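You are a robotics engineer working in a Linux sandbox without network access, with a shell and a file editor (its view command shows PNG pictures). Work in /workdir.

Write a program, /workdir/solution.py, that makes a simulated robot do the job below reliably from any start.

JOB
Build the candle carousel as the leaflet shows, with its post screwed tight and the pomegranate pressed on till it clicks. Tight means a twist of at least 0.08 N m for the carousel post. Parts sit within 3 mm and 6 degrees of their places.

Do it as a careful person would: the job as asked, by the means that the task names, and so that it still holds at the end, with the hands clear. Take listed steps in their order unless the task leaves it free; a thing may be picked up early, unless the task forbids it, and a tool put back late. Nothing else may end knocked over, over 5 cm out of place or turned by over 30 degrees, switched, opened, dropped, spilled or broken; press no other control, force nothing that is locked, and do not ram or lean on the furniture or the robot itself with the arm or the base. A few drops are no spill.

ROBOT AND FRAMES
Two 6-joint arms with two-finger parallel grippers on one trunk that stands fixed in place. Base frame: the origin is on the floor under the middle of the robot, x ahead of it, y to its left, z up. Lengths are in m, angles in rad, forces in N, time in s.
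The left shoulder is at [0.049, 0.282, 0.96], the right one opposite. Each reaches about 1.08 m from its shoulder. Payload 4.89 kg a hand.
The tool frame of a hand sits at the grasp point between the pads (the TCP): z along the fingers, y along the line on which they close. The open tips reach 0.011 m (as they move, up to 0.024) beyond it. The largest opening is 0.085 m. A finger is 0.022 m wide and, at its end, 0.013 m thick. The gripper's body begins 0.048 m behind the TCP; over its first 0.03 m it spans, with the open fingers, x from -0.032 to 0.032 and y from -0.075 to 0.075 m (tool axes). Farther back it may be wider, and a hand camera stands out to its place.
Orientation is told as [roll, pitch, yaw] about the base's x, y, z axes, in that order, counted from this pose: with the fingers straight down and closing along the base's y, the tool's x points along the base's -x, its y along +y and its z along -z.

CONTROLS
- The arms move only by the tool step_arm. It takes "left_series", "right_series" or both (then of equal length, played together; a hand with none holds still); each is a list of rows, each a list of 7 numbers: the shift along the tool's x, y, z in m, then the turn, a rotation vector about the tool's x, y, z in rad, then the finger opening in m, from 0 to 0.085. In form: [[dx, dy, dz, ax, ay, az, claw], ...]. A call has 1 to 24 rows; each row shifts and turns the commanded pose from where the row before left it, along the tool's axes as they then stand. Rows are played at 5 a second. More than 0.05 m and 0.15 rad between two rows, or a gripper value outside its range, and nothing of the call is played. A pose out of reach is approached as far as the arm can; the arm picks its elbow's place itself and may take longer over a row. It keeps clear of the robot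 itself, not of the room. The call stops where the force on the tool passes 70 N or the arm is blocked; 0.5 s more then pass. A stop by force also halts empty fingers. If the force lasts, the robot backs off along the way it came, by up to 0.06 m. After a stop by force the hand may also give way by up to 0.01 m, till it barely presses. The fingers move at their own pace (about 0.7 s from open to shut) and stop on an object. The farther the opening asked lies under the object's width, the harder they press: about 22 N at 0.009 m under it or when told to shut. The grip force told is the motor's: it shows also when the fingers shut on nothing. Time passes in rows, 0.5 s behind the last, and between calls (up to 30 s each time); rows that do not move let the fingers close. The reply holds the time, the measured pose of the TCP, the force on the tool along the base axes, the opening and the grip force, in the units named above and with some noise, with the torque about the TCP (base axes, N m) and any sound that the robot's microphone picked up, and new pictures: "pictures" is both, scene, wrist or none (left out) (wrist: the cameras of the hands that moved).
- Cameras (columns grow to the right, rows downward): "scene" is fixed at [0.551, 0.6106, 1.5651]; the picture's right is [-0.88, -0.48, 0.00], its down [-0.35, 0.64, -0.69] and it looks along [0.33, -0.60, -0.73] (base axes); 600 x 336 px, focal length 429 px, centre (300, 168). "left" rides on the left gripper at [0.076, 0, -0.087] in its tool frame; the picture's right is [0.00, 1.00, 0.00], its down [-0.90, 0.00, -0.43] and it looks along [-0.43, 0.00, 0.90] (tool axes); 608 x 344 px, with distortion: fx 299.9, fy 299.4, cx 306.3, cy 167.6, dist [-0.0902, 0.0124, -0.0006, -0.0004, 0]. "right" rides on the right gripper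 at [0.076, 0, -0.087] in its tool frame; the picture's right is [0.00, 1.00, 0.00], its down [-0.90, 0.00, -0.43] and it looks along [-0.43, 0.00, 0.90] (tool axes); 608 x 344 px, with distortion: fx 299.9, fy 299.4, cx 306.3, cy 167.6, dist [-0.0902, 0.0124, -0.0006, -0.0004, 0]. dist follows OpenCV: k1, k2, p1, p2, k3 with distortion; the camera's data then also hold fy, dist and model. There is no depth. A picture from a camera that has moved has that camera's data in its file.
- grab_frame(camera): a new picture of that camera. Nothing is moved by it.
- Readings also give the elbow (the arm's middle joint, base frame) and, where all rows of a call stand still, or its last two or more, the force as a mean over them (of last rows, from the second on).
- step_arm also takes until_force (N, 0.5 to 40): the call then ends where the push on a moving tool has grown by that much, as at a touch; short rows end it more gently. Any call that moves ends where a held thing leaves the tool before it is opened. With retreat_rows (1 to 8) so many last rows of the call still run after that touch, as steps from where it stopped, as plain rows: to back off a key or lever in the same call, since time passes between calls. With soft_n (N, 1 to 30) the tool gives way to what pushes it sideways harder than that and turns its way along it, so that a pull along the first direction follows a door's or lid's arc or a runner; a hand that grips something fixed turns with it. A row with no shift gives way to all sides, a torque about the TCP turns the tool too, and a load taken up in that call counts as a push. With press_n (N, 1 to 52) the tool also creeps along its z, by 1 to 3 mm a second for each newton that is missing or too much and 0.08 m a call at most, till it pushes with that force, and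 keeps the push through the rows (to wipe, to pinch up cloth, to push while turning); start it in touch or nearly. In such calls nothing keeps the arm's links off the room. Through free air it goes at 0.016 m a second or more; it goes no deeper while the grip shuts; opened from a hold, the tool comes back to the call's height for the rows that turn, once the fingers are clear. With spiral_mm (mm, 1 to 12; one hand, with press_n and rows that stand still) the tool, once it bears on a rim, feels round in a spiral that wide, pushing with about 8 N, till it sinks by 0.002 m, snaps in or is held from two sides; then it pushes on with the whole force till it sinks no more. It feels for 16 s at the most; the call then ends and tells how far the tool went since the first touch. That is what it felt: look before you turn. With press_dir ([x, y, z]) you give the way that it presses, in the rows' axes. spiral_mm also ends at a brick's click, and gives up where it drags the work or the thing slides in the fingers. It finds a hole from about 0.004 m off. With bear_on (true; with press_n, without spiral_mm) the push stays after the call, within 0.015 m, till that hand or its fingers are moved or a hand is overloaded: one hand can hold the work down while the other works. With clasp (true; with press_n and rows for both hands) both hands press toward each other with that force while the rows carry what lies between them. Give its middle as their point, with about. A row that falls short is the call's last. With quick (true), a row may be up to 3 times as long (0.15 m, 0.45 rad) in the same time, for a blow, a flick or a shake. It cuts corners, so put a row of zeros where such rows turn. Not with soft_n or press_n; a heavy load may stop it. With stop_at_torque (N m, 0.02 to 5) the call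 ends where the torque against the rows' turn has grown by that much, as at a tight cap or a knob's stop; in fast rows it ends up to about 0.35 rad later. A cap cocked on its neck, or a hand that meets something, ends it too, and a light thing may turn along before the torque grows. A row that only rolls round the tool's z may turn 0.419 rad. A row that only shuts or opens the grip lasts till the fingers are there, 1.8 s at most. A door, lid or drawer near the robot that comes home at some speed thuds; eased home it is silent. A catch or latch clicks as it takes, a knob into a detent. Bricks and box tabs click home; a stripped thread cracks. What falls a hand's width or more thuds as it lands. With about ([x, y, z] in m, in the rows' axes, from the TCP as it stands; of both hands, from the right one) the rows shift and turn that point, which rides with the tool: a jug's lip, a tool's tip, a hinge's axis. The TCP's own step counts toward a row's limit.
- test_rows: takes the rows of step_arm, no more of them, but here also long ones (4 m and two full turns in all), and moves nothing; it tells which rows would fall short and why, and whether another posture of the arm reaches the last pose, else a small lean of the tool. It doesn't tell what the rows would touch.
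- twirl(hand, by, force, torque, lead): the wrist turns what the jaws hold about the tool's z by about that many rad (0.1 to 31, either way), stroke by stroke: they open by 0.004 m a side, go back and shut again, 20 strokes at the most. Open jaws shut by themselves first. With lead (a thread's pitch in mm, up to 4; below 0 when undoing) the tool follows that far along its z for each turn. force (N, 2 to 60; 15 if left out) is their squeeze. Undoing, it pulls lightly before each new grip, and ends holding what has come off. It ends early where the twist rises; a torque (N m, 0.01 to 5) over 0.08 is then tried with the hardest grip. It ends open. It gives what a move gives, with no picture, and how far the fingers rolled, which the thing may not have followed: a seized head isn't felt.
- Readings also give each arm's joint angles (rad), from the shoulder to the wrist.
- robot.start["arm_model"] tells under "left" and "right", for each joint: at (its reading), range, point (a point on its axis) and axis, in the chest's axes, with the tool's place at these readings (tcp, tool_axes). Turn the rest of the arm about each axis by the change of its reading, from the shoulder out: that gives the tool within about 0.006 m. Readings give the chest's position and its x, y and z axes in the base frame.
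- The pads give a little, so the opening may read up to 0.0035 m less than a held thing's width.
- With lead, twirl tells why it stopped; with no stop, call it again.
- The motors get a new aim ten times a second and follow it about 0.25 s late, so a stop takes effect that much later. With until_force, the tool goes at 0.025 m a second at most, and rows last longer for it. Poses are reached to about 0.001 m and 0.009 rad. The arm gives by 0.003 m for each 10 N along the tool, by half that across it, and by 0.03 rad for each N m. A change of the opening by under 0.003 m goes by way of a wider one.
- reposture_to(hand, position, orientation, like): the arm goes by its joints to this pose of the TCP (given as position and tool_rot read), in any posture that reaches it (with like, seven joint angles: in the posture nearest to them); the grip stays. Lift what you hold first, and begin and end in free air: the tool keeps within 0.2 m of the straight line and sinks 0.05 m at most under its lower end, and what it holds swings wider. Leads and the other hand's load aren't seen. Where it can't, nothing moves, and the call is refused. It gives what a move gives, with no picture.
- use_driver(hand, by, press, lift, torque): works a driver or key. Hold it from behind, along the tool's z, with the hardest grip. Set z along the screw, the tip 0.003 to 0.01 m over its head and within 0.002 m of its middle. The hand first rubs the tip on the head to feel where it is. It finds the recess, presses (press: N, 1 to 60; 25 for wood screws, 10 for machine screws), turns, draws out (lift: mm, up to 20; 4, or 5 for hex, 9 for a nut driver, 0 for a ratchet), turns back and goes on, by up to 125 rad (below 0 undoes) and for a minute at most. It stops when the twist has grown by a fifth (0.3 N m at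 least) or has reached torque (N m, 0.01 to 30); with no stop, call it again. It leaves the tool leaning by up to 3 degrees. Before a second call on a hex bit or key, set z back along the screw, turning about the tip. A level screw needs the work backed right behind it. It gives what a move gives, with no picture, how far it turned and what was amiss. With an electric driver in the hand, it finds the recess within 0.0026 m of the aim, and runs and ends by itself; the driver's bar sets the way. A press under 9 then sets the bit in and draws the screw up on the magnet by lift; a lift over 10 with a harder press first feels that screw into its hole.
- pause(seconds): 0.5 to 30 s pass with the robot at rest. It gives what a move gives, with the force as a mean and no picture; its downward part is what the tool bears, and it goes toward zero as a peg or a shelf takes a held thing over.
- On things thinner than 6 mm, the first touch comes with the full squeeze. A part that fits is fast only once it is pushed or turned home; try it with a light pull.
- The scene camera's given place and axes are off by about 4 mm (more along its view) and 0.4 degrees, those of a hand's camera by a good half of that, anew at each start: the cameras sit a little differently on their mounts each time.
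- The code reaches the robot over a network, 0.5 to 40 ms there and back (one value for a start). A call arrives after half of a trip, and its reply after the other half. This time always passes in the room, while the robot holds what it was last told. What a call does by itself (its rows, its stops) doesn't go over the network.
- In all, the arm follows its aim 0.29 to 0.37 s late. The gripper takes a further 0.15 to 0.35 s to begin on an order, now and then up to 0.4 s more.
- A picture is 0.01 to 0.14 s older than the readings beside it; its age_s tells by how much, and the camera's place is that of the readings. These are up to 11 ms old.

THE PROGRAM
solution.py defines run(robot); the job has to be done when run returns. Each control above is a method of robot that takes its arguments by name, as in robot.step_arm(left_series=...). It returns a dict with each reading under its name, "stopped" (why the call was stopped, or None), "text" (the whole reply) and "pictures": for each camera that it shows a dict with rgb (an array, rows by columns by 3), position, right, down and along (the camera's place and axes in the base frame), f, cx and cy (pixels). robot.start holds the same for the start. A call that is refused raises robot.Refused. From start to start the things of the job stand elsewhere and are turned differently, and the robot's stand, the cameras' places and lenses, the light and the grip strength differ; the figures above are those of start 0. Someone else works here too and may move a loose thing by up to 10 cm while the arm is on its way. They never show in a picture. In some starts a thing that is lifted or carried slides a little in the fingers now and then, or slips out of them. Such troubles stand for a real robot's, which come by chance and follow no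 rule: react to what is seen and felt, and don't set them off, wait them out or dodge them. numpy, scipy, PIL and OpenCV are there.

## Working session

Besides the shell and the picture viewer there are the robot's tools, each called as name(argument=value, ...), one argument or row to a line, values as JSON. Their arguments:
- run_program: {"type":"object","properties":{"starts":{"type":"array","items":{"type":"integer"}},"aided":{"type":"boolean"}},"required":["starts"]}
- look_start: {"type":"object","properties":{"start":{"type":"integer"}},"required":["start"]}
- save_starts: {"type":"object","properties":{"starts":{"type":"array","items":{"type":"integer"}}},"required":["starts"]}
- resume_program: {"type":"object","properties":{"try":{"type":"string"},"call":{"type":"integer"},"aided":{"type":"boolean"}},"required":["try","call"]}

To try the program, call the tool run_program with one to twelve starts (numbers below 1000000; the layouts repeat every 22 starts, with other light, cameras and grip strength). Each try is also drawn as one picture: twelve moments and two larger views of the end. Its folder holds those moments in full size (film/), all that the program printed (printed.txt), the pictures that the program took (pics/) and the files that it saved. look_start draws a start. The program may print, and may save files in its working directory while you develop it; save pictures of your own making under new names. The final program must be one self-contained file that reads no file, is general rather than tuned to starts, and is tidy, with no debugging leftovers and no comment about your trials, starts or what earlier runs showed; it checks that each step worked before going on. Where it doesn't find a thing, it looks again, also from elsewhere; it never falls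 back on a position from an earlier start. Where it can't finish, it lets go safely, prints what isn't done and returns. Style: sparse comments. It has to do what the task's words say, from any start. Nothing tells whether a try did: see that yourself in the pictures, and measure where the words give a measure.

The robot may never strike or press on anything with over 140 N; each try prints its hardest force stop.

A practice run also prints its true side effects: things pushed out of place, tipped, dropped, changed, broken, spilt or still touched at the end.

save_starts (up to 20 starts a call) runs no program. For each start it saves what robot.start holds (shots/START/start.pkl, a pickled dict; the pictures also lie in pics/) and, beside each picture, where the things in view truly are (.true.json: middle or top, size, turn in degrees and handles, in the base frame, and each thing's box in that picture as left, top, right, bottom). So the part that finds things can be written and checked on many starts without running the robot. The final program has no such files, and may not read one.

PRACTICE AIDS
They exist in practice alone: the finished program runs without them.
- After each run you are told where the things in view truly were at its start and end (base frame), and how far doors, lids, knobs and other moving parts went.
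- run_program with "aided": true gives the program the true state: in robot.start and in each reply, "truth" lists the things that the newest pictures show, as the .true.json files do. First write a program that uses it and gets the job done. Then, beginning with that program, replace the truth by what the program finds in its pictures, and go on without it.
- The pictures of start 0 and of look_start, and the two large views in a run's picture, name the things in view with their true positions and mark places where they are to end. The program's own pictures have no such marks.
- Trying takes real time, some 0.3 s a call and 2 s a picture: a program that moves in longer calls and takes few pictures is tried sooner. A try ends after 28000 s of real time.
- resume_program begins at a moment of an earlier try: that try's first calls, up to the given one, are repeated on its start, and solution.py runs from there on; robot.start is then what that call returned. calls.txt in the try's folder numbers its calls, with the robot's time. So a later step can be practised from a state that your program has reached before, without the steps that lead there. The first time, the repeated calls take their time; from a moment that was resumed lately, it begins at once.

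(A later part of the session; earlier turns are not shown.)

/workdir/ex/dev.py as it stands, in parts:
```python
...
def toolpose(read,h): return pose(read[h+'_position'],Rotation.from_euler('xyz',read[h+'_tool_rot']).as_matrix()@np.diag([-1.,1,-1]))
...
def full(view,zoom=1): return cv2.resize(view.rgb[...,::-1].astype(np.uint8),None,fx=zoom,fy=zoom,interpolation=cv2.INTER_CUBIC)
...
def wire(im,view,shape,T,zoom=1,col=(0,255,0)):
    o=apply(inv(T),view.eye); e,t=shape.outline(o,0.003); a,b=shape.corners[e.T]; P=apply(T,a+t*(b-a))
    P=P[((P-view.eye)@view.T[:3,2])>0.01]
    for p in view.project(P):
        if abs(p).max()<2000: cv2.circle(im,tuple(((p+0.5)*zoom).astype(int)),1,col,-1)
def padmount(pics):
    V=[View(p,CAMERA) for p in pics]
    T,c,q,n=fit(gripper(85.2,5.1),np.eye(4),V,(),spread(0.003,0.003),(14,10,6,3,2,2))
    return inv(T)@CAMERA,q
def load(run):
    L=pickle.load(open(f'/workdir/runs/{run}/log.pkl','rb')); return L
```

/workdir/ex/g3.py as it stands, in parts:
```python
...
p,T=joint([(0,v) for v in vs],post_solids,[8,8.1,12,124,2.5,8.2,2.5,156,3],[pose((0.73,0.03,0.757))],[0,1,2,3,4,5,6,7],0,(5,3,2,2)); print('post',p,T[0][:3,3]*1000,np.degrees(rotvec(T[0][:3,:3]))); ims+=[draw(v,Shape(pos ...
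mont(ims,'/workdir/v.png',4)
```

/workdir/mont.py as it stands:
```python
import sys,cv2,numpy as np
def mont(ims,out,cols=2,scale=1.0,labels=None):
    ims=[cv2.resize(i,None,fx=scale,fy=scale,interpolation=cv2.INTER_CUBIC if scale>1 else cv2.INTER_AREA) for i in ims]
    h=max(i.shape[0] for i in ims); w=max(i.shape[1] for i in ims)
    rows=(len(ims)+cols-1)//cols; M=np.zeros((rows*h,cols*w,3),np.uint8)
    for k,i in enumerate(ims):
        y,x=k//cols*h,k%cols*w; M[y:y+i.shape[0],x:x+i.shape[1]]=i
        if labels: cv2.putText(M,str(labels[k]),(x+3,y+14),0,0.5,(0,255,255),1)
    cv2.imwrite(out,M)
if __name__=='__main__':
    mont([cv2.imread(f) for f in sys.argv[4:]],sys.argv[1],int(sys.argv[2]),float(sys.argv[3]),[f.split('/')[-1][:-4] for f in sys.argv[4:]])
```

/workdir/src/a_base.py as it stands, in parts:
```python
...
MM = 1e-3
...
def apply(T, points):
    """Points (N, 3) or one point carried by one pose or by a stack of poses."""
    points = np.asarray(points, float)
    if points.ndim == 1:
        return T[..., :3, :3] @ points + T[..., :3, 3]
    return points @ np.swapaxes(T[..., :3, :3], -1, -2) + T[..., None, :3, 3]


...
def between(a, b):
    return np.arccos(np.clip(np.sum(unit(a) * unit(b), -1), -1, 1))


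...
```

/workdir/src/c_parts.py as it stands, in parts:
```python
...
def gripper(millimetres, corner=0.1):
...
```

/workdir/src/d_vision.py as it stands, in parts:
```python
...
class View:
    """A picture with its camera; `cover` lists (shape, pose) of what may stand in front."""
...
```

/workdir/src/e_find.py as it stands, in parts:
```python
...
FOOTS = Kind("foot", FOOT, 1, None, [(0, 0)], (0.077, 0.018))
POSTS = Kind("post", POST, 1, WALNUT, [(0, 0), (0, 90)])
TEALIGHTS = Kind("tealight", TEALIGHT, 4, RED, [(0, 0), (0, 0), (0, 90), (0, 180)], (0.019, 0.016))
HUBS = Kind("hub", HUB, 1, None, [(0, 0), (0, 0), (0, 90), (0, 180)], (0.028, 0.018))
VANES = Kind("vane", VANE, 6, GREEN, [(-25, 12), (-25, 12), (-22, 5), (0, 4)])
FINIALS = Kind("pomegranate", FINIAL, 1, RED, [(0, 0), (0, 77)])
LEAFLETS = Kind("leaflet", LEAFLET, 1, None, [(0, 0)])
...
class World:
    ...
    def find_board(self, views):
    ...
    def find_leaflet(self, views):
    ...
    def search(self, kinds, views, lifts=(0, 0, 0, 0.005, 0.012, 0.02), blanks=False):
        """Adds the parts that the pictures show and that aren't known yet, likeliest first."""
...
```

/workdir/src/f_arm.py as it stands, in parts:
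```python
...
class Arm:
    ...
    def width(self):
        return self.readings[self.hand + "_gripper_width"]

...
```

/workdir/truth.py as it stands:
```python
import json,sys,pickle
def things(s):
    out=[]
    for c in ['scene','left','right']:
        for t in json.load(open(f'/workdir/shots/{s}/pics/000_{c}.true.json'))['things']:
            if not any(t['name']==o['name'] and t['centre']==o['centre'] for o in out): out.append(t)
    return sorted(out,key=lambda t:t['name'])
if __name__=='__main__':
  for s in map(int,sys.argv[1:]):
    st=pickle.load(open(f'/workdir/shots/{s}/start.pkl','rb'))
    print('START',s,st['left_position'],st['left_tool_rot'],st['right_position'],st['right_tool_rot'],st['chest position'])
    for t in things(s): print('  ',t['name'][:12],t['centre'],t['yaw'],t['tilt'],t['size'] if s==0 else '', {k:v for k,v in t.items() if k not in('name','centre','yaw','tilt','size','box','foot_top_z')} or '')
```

View /workdir/start0/pics/000_scene.png

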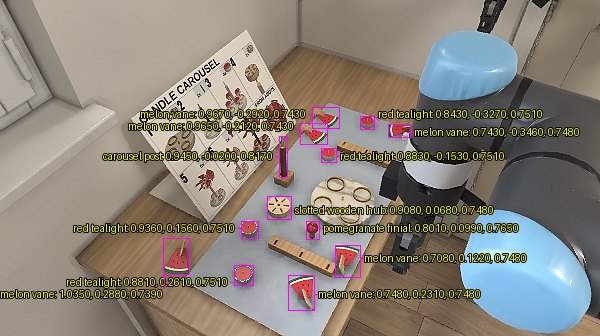

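```bash
cd /workdir; python3 truth.py 0 7; ls runs/012_start0 runs/012_start0/*/ | head -50; ls shots; cat top.txt | head -60
```

```text
START 0 [0.5784, 0.2422, 1.0683] [0.0, 0.0, 0.0] [0.6109, -0.3485, 1.0818] [0.0, 0.0, 0.0] [0.0001, -0.0001, 0.96]
   carousel pos [0.945, -0.02, 0.817] 0.0 0 [0.016, 0.016, 0.156] 
   melon vane [0.708, 0.122, 0.748] -76.0 27 [0.078, 0.052, 0.033] 
   melon vane [0.748, 0.231, 0.748] -46.0 27 [0.078, 0.052, 0.033] 
   melon vane [1.035, 0.288, 0.739] 114.0 27 [0.078, 0.052, 0.033] 
   melon vane [0.967, -0.292, 0.743] 172.0 23 [0.078, 0.052, 0.033] 
   melon vane [0.743, -0.346, 0.748] 21.0 27 [0.078, 0.052, 0.033] 
   melon vane [0.965, -0.212, 0.743] 169.0 23 [0.078, 0.052, 0.033] 
   pomegranate  [0.801, 0.099, 0.765] -85.0 0 [0.028, 0.028, 0.052] 
   red tealight [0.936, 0.156, 0.751] 103.0 0 [0.038, 0.038, 0.024] 
   red tealight [0.881, 0.261, 0.751] 13.0 0 [0.038, 0.038, 0.024] 
   red tealight [0.883, -0.153, 0.751] 9.0 0 [0.038, 0.038, 0.024] 
   red tealight [0.843, -0.327, 0.751] 16.0 0 [0.038, 0.038, 0.024] 
   slotted wood [0.908, 0.068, 0.748] 21.0 0 [0.056, 0.056, 0.018] 
START 7 [0.534, 0.1701, 1.0393] [0.0, 0.0, 0.0] [0.66, -0.2777, 1.0872] [0.0, 0.0, 0.0] [-0.0001, -0.0001, 0.9601]
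   carousel boa [0.785, 0.03, 0.746] -90.0 0  
   carousel pos [0.895, 0.03, 0.817] 0.0 0  
   marble carou [0.73, 0.03, 0.753] -90.0 0  
   melon vane [0.818, 0.337, 0.748] -176.0 27  
   melon vane [0.611, 0.255, 0.747] 97.0 109  
   melon vane [0.866, 0.238, 0.748] -132.0 27  
   melon vane [0.657, -0.22, 0.743] -6.0 23  
   melon vane [0.906, -0.071, 0.748] -153.0 27  
   melon vane [0.81, -0.186, 0.759] -90.0 4  
   pomegranate  [0.851, -0.307, 0.765] -114.0 0  
   red tealight [0.903, 0.334, 0.751] 79.0 0  
   red tealight [0.714, 0.152, 0.751] 143.0 0  
   red tealight [0.771, -0.093, 0.751] 84.0 0  
   red tealight [1.007, -0.232, 0.742] -99.0 0  
   slotted wood [0.863, 0.09, 0.748] -155.0 0  
runs/012_start0:
calls.txt
film
film.png
log.pkl
pics
printed.txt
solution.py

runs/012_start0/film/:
00_0s.png
01_0s.png
02_7s.png
03_7s.png
04_7s.png
05_14s.png
06_14s.png
07_20s.png
08_20s.png
09_20s.png
10_25s.png
11_25s.png

runs/012_start0/pics/:
000_left.json
000_left.png
000_right.json
000_right.png
000_scene.json
000_scene.png
001_right.json
001_right.png
002_right.json
002_right.png
004_right.json
004_right.png
005_right.json
005_right.png
008_left.json
008_left.png
009_left.json
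009_left.png
010_left.json
010_left.png
012_left.json
012_left.png
0
1
10
11
12
13
14
15
16
17
18
19
2
20
21
22
23
3
4
5
6
7
8
9
  PID USER      PR  NI    VIRT    RES    SHR S  %CPU  %MEM     TIME+ COMMAND
    1 root      10 -10   66904  12684   9996 S   0.0   0.3   0:07.43 process_a+
    2 root      20   0       0      0      0 S   0.0   0.0   0:00.00 kthreadd
    3 root      20   0       0      0      0 S   0.0   0.0   0:00.00 pool_work+
    4 root       0 -20       0      0      0 I   0.0   0.0   0:00.00 kworker/R+
--
  PID USER      PR  NI    VIRT    RES    SHR S  %CPU  %MEM     TIME+ COMMAND
  440 root      20   0   23596  17856   5544 S   0.6   0.4   0:09.96 python3.13
 1201 root      20   0       0      0      0 I   0.2   0.0   0:01.88 kdamond.0
    1 root      10 -10   66904  12684   9996 S   0.2   0.3   0:07.47 process_a+
   39 root      20   0       0      0      0 S   0.0   0.0   0:00.07 kcompactd0
--
  PID USER      PR  NI    VIRT    RES    SHR S  %CPU  %MEM     TIME+ COMMAND
  440 root      20   0   23596  17856   5544 S   0.6   0.4   0:10.08 python3.13
 1201 root      20   0       0      0      0 I   0.2   0.0   0:01.93 kdamond.0
    1 root      10 -10   66904  12684   9996 S   0.1   0.3   0:07.50 process_a+
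    2 root      20   0       0      0      0 S   0.0   0.0   0:00.00 kthreadd
--
  PID USER      PR  NI    VIRT    RES    SHR S  %CPU  %MEM     TIME+ COMMAND
 1375 agent     20   0  249660  71620  33632 S   2.6   1.8   0:00.53 python3.13
 1383 agent     20   0  249684  71972  33956 S   2.5   1.8   0:00.50 python3.13
 1387 agent     20   0  249664  71800  33808 S   2.1   1.8   0:00.43 python3.13
    1 root      10 -10   70468  15184   9996 S   0.6   0.4   0:07.62 process_a+
--
  PID USER      PR  NI    VIRT    RES    SHR S  %CPU  %MEM     TIME+ COMMAND
  440 root      20   0   23596  17856   5544 S   0.6   0.4   0:10.31 python3.13
    1 root      10 -10   71172  15736   9996 S   0.4   0.4   0:07.70 process_a+
 1201 root      20   0       0      0      0 I   0.3   0.0   0:02.06 kdamond.0
 1370 agent     20   0   18908  15192   8732 S   0.3   0.4   0:00.14 python3.13
--
  PID USER      PR  NI    VIRT    RES    SHR S  %CPU  %MEM     TIME+ COMMAND
  440 root      20   0   23596  17856   5544 S   0.5   0.4   0:10.42 python3.13
    1 root      10 -10   70652  15244   9996 S   0.3   0.4   0:07.77 process_a+
 1201 root      20   0       0      0      0 I   0.3   0.0   0:02.13 kdamond.0
 1378 agent     20   0   18888  15156   8700 S   0.3   0.4   0:00.19 python3.13
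--
  PID USER      PR  NI    VIRT    RES    SHR S  %CPU  %MEM     TIME+ COMMAND
  440 root      20   0   23596  17856   5544 S   0.5   0.4   0:10.53 python3.13
    1 root      10 -10   71224  15832   9996 S   0.4   0.4   0:07.86 process_a+
 1201 root      20   0       0      0      0 I   0.4   0.0   0:02.21 kdamond.0
 1378 agent     20   0   18888  15156   8700 S   0.3   0.4   0:00.26 python3.13
--
  PID USER      PR  NI    VIRT    RES    SHR S  %CPU  %MEM     TIME+ COMMAND
  440 root      20   0   23596  17856   5544 S   0.5   0.4   0:10.64 python3.13
 1370 agent     20   0   18908  15236   8732 S   0.5   0.4   0:00.36 python3.13
    1 root      10 -10   71160  15796   9996 S   0.4   0.4   0:07.95 process_a+
 1378 agent     20   0   18888  15160   8700 S   0.4   0.4   0:00.35 python3.13
```

```bash
cd /workdir; cat > ex/t1.py <<'EOF'
from dev import *
import truth
def views_of(L):
    cams={}
    for e in L[:2]:
        cams[e['cam']],q=padmount([e['pic']])
    V=[]
    for e in L:
        T=toolpose(e['read'],e['cam'])
        V.append(View(e['pic'],T@cams[e['cam']],[(gripper(round(e['read'][e['cam']+'_gripper_width']/MM)),T)]))
    return V
NAME={'carousel post':'post','melon vane':'vane','pomegranate finial':'pomegranate','red tealight':'tealight','slotted wooden hub':'hub'}
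def tname(t):
    n=t['name']
    return NAME.get(n,'foot' if n.startswith('marble') else None)
def report(W,s,verbose=True):
    tr=[t for t in truth.things(s) if tname(t)]
    used=set()
    for th in W.things:
        if th.kind is LEAFLETS: continue
        c=th.centre
        if th.kind is TEALIGHTS: c=apply(th.T,(0,0,0.012))
        if th.kind is FOOTS: c=apply(th.T,(0,0,-0.004))
        cand=[(np.linalg.norm(np.array(t['centre'])-c),k) for k,t in enumerate(tr) if tname(t)==th.kind.name]
        d,k=min(cand) if cand else (9,None)
        tilt=np.degrees(between(th.T[:3,2],Z)); yaw=np.degrees(np.arctan2(th.T[1,0],th.T[0,0]))
        ok=d<0.01
        if ok: used.add(k)
        if verbose or not ok or abs(tilt-tr[k]['tilt'])>3: print('  %-11s'%th.kind.name,c,'err',(c-tr[k]['centre'])*1000 if ok else 'NONE','tilt %.0f/%s yaw %.0f/%s'%(tilt,tr[k]['tilt'] if ok else '',yaw,tr[k]['yaw'] if ok else ''),'merit %.2f'%getattr(th,'merit',-1),np.round(getattr(th,'info',0),2))
    for k,t in enumerate(tr):
        if k not in used: print('  MISSED',t['name'],t['centre'],t['yaw'],t['tilt'])
if __name__=='__main__':
  for s in map(int,sys.argv[1:]):
    L=load(f'012_start{s}'); t0=time.process_time(); V=views_of(L); print('start',s,'views %.1f'%(time.process_time()-t0))
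    W=World(); W.find_board(V); W.find_leaflet(V); print(' board',W.board[:3,3],'%.1f'%(time.process_time()-t0))
    for kinds in ([FOOTS],[POSTS],[VANES],[TEALIGHTS,FINIALS],[HUBS]):
        t0=time.process_time(); f=W.search(kinds,V[2:]); print(' ',kinds[0].name,len(f),'%.1fs'%(time.process_time()-t0))
    report(W,s)
    ims=[]
    for v in V[2:]:
        im=full(v)
        for th in W.things: wire(im,v,th.shape,th.T)
        ims.append(im)
    mont(ims,'/workdir/v.png',2)
EOF
cd ex; time python3 t1.py 0
```

```text
start 0 views 1.9
 board [ 0.835 -0.02   0.738] 5.7
  foot 1 4.1s
  post 1 76.8s
  vane 7 3.5s
  tealight 5 4.3s
  hub 1 2.2s
  foot        [ 0.78  -0.02   0.751] err NONE tilt 0/ yaw 90/ merit 0.43 [  0.56   0.79 391.73   0.  ]
  post        [ 0.945 -0.02   0.818] err [ 0.22  -0.371  0.739] tilt 0/0 yaw 91/0.0 merit 0.59 [  0.85   0.76 159.82  -0.  ]
  vane        [ 0.743 -0.346  0.749] err [0.275 0.151 0.884] tilt 28/27 yaw 21/21.0 merit 0.82 [  0.92   0.89 228.15  -0.  ]
  vane        [ 0.967 -0.293  0.743] err [ 0.02  -0.509 -0.191] tilt 25/23 yaw 172/172.0 merit 0.80 [  0.93   0.87 300.73  -0.  ]
  vane        [ 0.966 -0.212  0.743] err [ 0.838  0.036 -0.057] tilt 26/23 yaw 169/169.0 merit 0.82 [  0.93   0.88 365.07  -0.  ]
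  vane        [0.709 0.122 0.748] err [ 0.518 -0.299  0.33 ] tilt 28/27 yaw -76/-76.0 merit 0.74 [  0.9    0.83 335.33  -0.  ]
  vane        [0.748 0.232 0.749] err [0.153 0.609 0.672] tilt 30/27 yaw -46/-46.0 merit 0.71 [  0.85   0.84 297.08  -0.  ]
  vane        [1.035 0.289 0.739] err [-0.381  0.675 -0.264] tilt 27/27 yaw 113/114.0 merit 0.68 [  0.85   0.83 304.94  -0.  ]
  vane        [ 0.743 -0.346  0.751] err [0.4   0.402 2.599] tilt 30/27 yaw 21/21.0 merit 0.82 [ 0.92  0.87 50.68 -0.  ]
  tealight    [ 0.84  -0.327  0.752] err [-3.347 -0.337  1.02 ] tilt 6/0 yaw 119/16.0 merit 0.70 [ 0.75  0.97 29.32 -0.  ]
  tealight    [ 0.884 -0.153  0.75 ] err [ 1.427  0.166 -1.079] tilt 7/0 yaw 20/9.0 merit 0.71 [ 0.76  0.97 38.78  0.  ]
  pomegranate [0.801 0.099 0.764] err [ 0.231  0.048 -0.976] tilt 1/0 yaw -7/-85.0 merit 0.54 [ 0.86  0.68 49.24  0.  ]
  tealight    [0.879 0.259 0.748] err [-2.239 -1.89  -3.356] tilt 11/0 yaw -37/13.0 merit 0.52 [ 0.65  0.98 18.9   0.01]
  tealight    [0.933 0.154 0.748] err [-2.685 -1.639 -3.117] tilt 12/0 yaw 155/103.0 merit 0.68 [ 0.71  0.97 31.19  0.01]
  hub         [0.908 0.068 0.748] err [ 0.093 -0.024 -0.391] tilt 178/0 yaw 5/21.0 merit 0.80 [  0.86   0.94 108.36   0.  ]
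real	1m41.493s
user	1m39.639s
sys	0m0.505s
```

View /workdir/v.png

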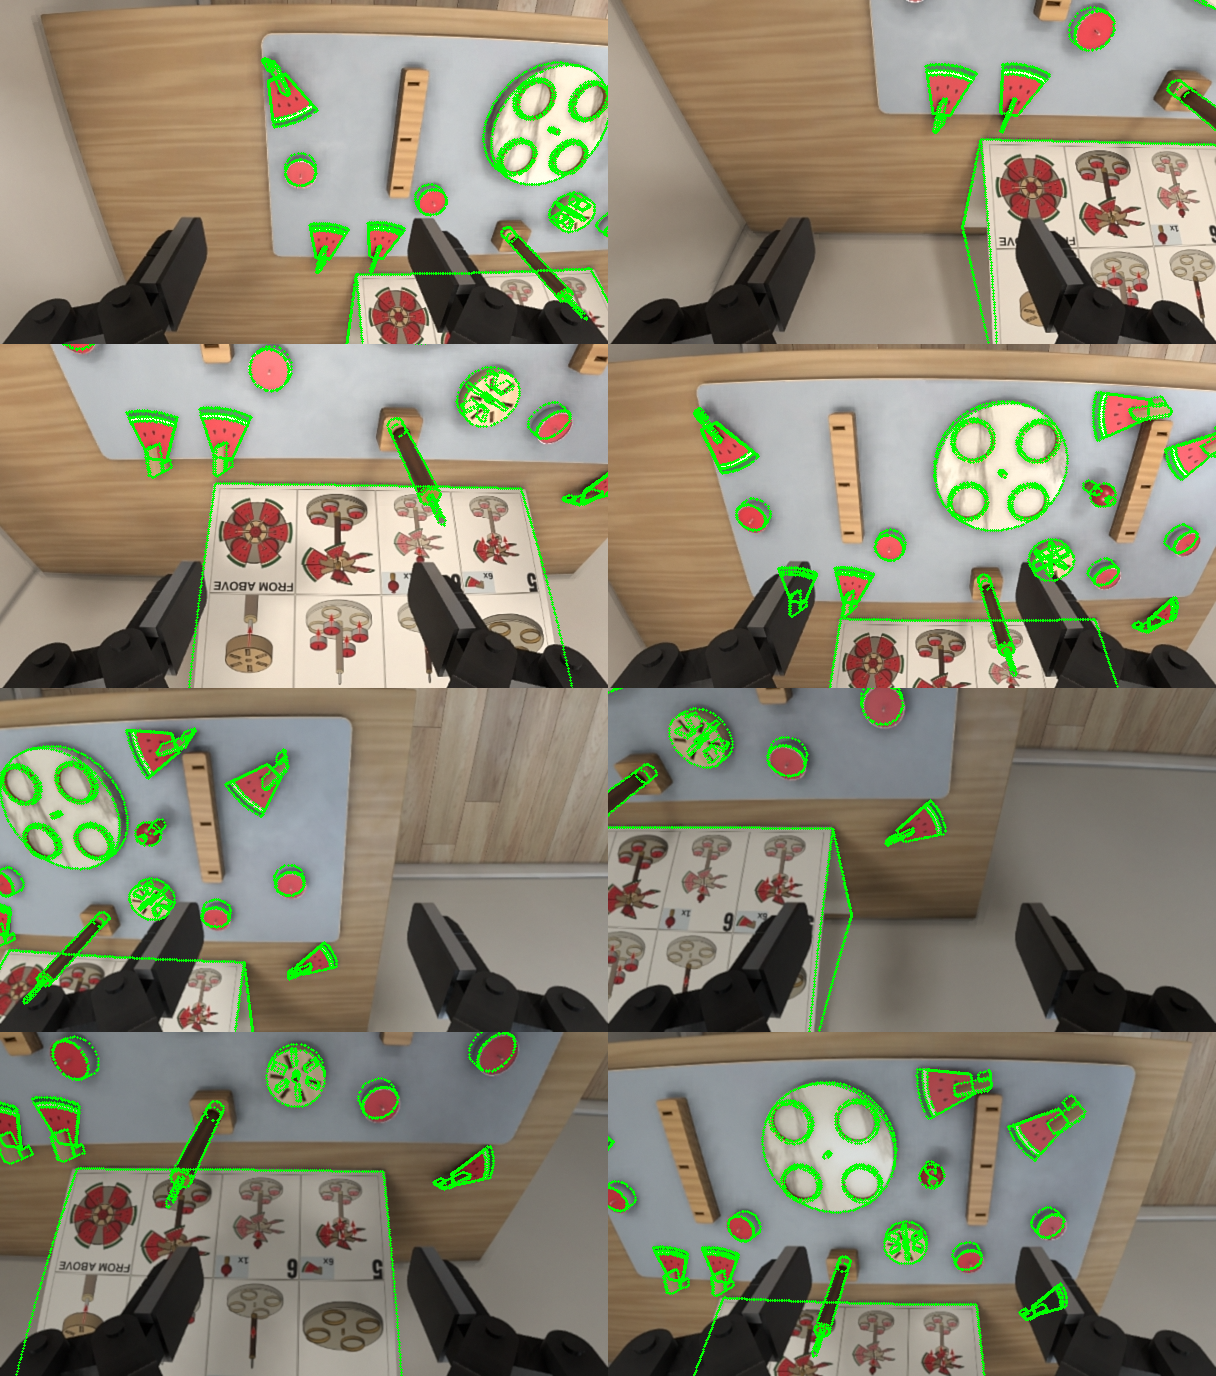

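```bash
cd /workdir/ex; cat geom.py models.py; cat > t2.py <<'EOF'
from dev import *
for r in ('007_start27','009_start27','010_start27','011_start27','004_start0','005_start5'):
    try: L=load(r)
    except Exception as e: print(r,e); continue
    print(r,len(L),[ (e.get('tag') or e.get('name'),e['cam']) for e in L] if isinstance(L,list) else L.keys())
print(L[0].keys())
EOF
python3 t2.py
```

```text
exec(open('/workdir/ex/dev.py').read())
def vane_solids(p):
    th,x0,x1,H,c,tw,tl,zb,beta,xb,xa,half,r1,r2,r3,tb,xt,rs,s1,s2,s3,s4,s5=p
    tab=prism([(x0,0),(x1,0),(x1,H-c),(x1-c,H),(x0+c,H),(x0,H-c)],-th/2,th/2,1)
    ten=box(x0,x0+tw,-th/2,th/2,-tl,0.01)
    B=pose((0,0,zb*MM),rot(X*beta*0.01)); half*=0.01
    def sector(r,k):
        a=np.linspace(-1,1,11)*(half-k*1e-4); w=(xb-xa)*np.tan(half)-k*0.01
        ex=xa+r*np.cos(half); ey=r*np.sin(half)-k*0.01
        yy=np.linspace(-1,1,11)*ey; R=r+rs
        return apply(B,prism([(xb+k*0.01,w),(xb+k*0.01,-w),*zip(ex+np.sqrt(R*R-yy*yy)-np.sqrt(R*R-ey*ey),yy)],-tb/2+k*0.01,tb/2-k*0.01))
    return [(tab,WOOD),(ten,WOOD),(sector(r1,0),RED),(sector(r2,1),WHITE),(sector(r3,2),GREEN)]
def joint(views,build,p,T,free,cams,rounds=(6,4,3,2,2,2),verbose=True):
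    p=np.array(p,float); T=list(T)
    for reach in rounds:
        sh=Shape(build(p)); ms=[(k,match_edges(v,sh,T[k],reach,3)) for k,v in views]; ms=[(k,m) for k,m in ms if m]
        n=6*len(T)
        def res(x):
            q=p.copy(); q[free]+=x[n:n+len(free)]*1000; C=np.vstack([s[0] for s in build(q)]); out=[]
            for i,(k,m) in enumerate(ms):
                a,b=C[m['ends'][:,0]],C[m['ends'][:,1]]; P=apply(T[k]@pose(x[6*k:6*k+3],rot(x[6*k+3:6*k+6])),a+m['t']*(b-a))
                v=m['view']; T0=v.T
                if cams: e=x[n+len(free):].reshape(-1,6)[v.cam]; v.T=T0@pose(e[:3],rot(e[3:]))
                out.append(misfit(m,P)); v.T=T0
            return np.concatenate(out)
        w=np.concatenate([m['weight'] for k,m in ms])
        st=[1e3]*3+[1]*3; x=robust_step(res,n+len(free)+6*cams,w,reach/4,st*len(T)+[1e5]*len(free)+([1e5]*3+[3e4]*3)*cams)
        r=res(x); p[free]+=x[n:n+len(free)]*1000
        T=[T[k]@pose(x[6*k:6*k+3],rot(x[6*k+3:6*k+6])) for k in range(len(T))]
        if cams:
            for v in {id(v):v for k,v in views}.values(): e=x[n+len(free):].reshape(-1,6)[v.cam]; v.T=v.T@pose(e[:3],rot(e[3:]))
        if verbose: print(reach,len(r),'med',np.median(abs(r[w>0.2])).round(3),(w>0.2).mean().round(2))
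    return p,T
sys.path.insert(0,'/workdir/ex')
import lib
NOM=pose(lib.CAMP,rot(rotvec(lib.CAMR)))
def toolpose(l,h=None): h=h or l['cam']; return pose(l['read'][h+'_position'],lib.rpy(*l['read'][h+'_tool_rot']))
def mkview(l,mount=np.eye(4),mix=1.0):
    v=View(l['pic']); v.given=blend(v.given,toolpose(l)@NOM,[mix])[0]; v.T=v.given@mount; v.cam=int(l['cam']=='right'); return v
def shifts(V,sh,T):
    out=[]
    for v in V:
        m=match_edges(v,sh,T,2); P=apply(T,m['points']); r=misfit(m,P); w=m['weight']/(1+(r/0.5)**2)
        out.append(np.linalg.solve((m['normal'].T*w)@m['normal'],(m['normal'].T*w)@r))
    return np.array(out)
def hub_solids(p):
    R,h,a,b,w,r=p
    S=[(lathe((R,0),(R,h)),WOOD),(lathe((r,-0.01),(r,h+0.01),sides=12),DARK,0)]
    return S+[(box(a,b,-w,w,5,h+0.01)@rot(Z*t).T,DARK,0) for t in circle(6)]
def post_solids(p):
    r,rf,hf,top,hc,rc,rp,tip,cone=p
    return [(lathe((r,1),(r,top-1),sides=24),WALNUT),(lathe((rf,0),(rf,hf),sides=24),BRASS),(lathe((rc,top-hc),(rc,top),sides=24),BRASS),(lathe((rp,top-1),(rp,tip-cone),(0.5,tip),sides=12),METAL)]
def tea_solids(p):
    R,h,r,d=p
    return [(lathe((R,0),(R,h)),METAL),(lathe((r,h-1),(r,h+d)),RED)]
def fin_solids(p):
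    r,zc,R,Rz,rc,top,r2=p
    t=np.linspace(-1.35,1.35,13)
    return [(lathe(*zip(R*np.cos(t),zc+Rz*np.sin(t)),sides=24),RED),(lathe((r,0),(r,9),(r2,zc-10),sides=16),BRASS),(lathe((rc,zc+10),(rc,top),sides=8),RED)]
007_start27 14 [('postfree', 'right'), ('postfree', 'right'), ('postfree', 'left'), ('postfree', 'right'), ('screw', 'right'), ('screw', 'right'), ('screw', 'right'), ('poston', 'right'), ('poston', 'right'), ('tea', 'left'), ('teaheld', 'left'), ('teaheld', 'left'), ('teaheld', 'right'), ('teaheld', 'right')]
009_start27 19 [('hub', 'left'), ('hubheld', 'left'), ('hubheld', 'left'), ('hubheld', 'right'), ('hubheld', 'right'), ('hubheld', 'left'), ('hubheld', 'right'), ('hubon', 'left'), ('hubon', 'right'), ('hubon', 'left'), ('vane', 'right'), ('vaneheld', 'right'), ('vaneheld', 'right'), ('vaneheld', 'left'), ('vaneheld', 'left'), ('vaneheld', 'left'), ('vaneheld', 'left'), ('vaneheld', 'left'), ('vaneheld', 'right')]
010_start27 14 [('above', 'right'), ('above', 'left'), ('in', 'left'), ('in', 'left'), ('in', 'left'), ('in', 'left'), ('in', 'left'), ('in', 'left'), ('above', 'right'), ('home', 'left'), ('home', 'right'), ('pulled', 'left'), ('set', 'left'), ('set', 'right')]
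011_start27 6 [('fin', 'right'), ('finheld', 'right'), ('finabove', 'left'), ('finabove', 'right'), ('finon', 'left'), ('finon', 'right')]
004_start0 14 [('leaf', 'left'), ('leaf', 'left'), ('leaf', 'left'), ('vane', 'left'), ('vane', 'left'), ('vane', 'left'), ('vane', 'left'), ('vane', 'left'), ('vane', 'left'), ('vane', 'left'), ('hub', 'left'), ('fin', 'left'), ('foot', 'left'), ('post', 'left')]
005_start5 41 [('foot', 'left'), ('foot', 'left'), ('foot', 'left'), ('foot', 'left'), ('foot', 'left'), ('foot', 'left'), ('foot', 'left'), ('hub', 'left'), ('hub', 'left'), ('hub', 'left'), ('post', 'left'), ('tea', 'left'), ('tea', 'left'), ('tea', 'left'), ('foot', 'right'), ('foot', 'right'), ('foot', 'right'), ('foot', 'right'), ('foot', 'right'), ('foot', 'right'), ('foot', 'right'), ('vane', 'right'), ('vane', 'right'), ('vane', 'right'), ('vane', 'right'), ('vane', 'right'), ('vane', 'right'), ('vane', 'right'), ('vane', 'right'), ('vane', 'right'), ('vane', 'right'), ('vane', 'right'), ('fin', 'right'), ('fin', 'right'), ('post', 'right'), ('claw', 'right'), ('claw', 'right'), ('claw', 'right'), ('claw', 'right'), ('claw', 'right'), (None, 'scene')]
dict_keys(['tag', 'cam', 'pic', 'read'])
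```

```bash
cd /workdir/ex; cat > t2.py <<'EOF'
from dev import *
L=load('007_start27'); M=load('009_start27'); N=load('010_start27'); O=load('011_start27')
sel=[L[9],L[11],L[12],M[0],M[7],M[12],N[0],N[12]]
mont([np.array(e['pic']['rgb'])[...,::-1].astype(np.uint8) for e in sel],'/workdir/v.png',2,1.0,[e['tag'] for e in sel])
EOF
python3 t2.py
```

```text
(no output)
```

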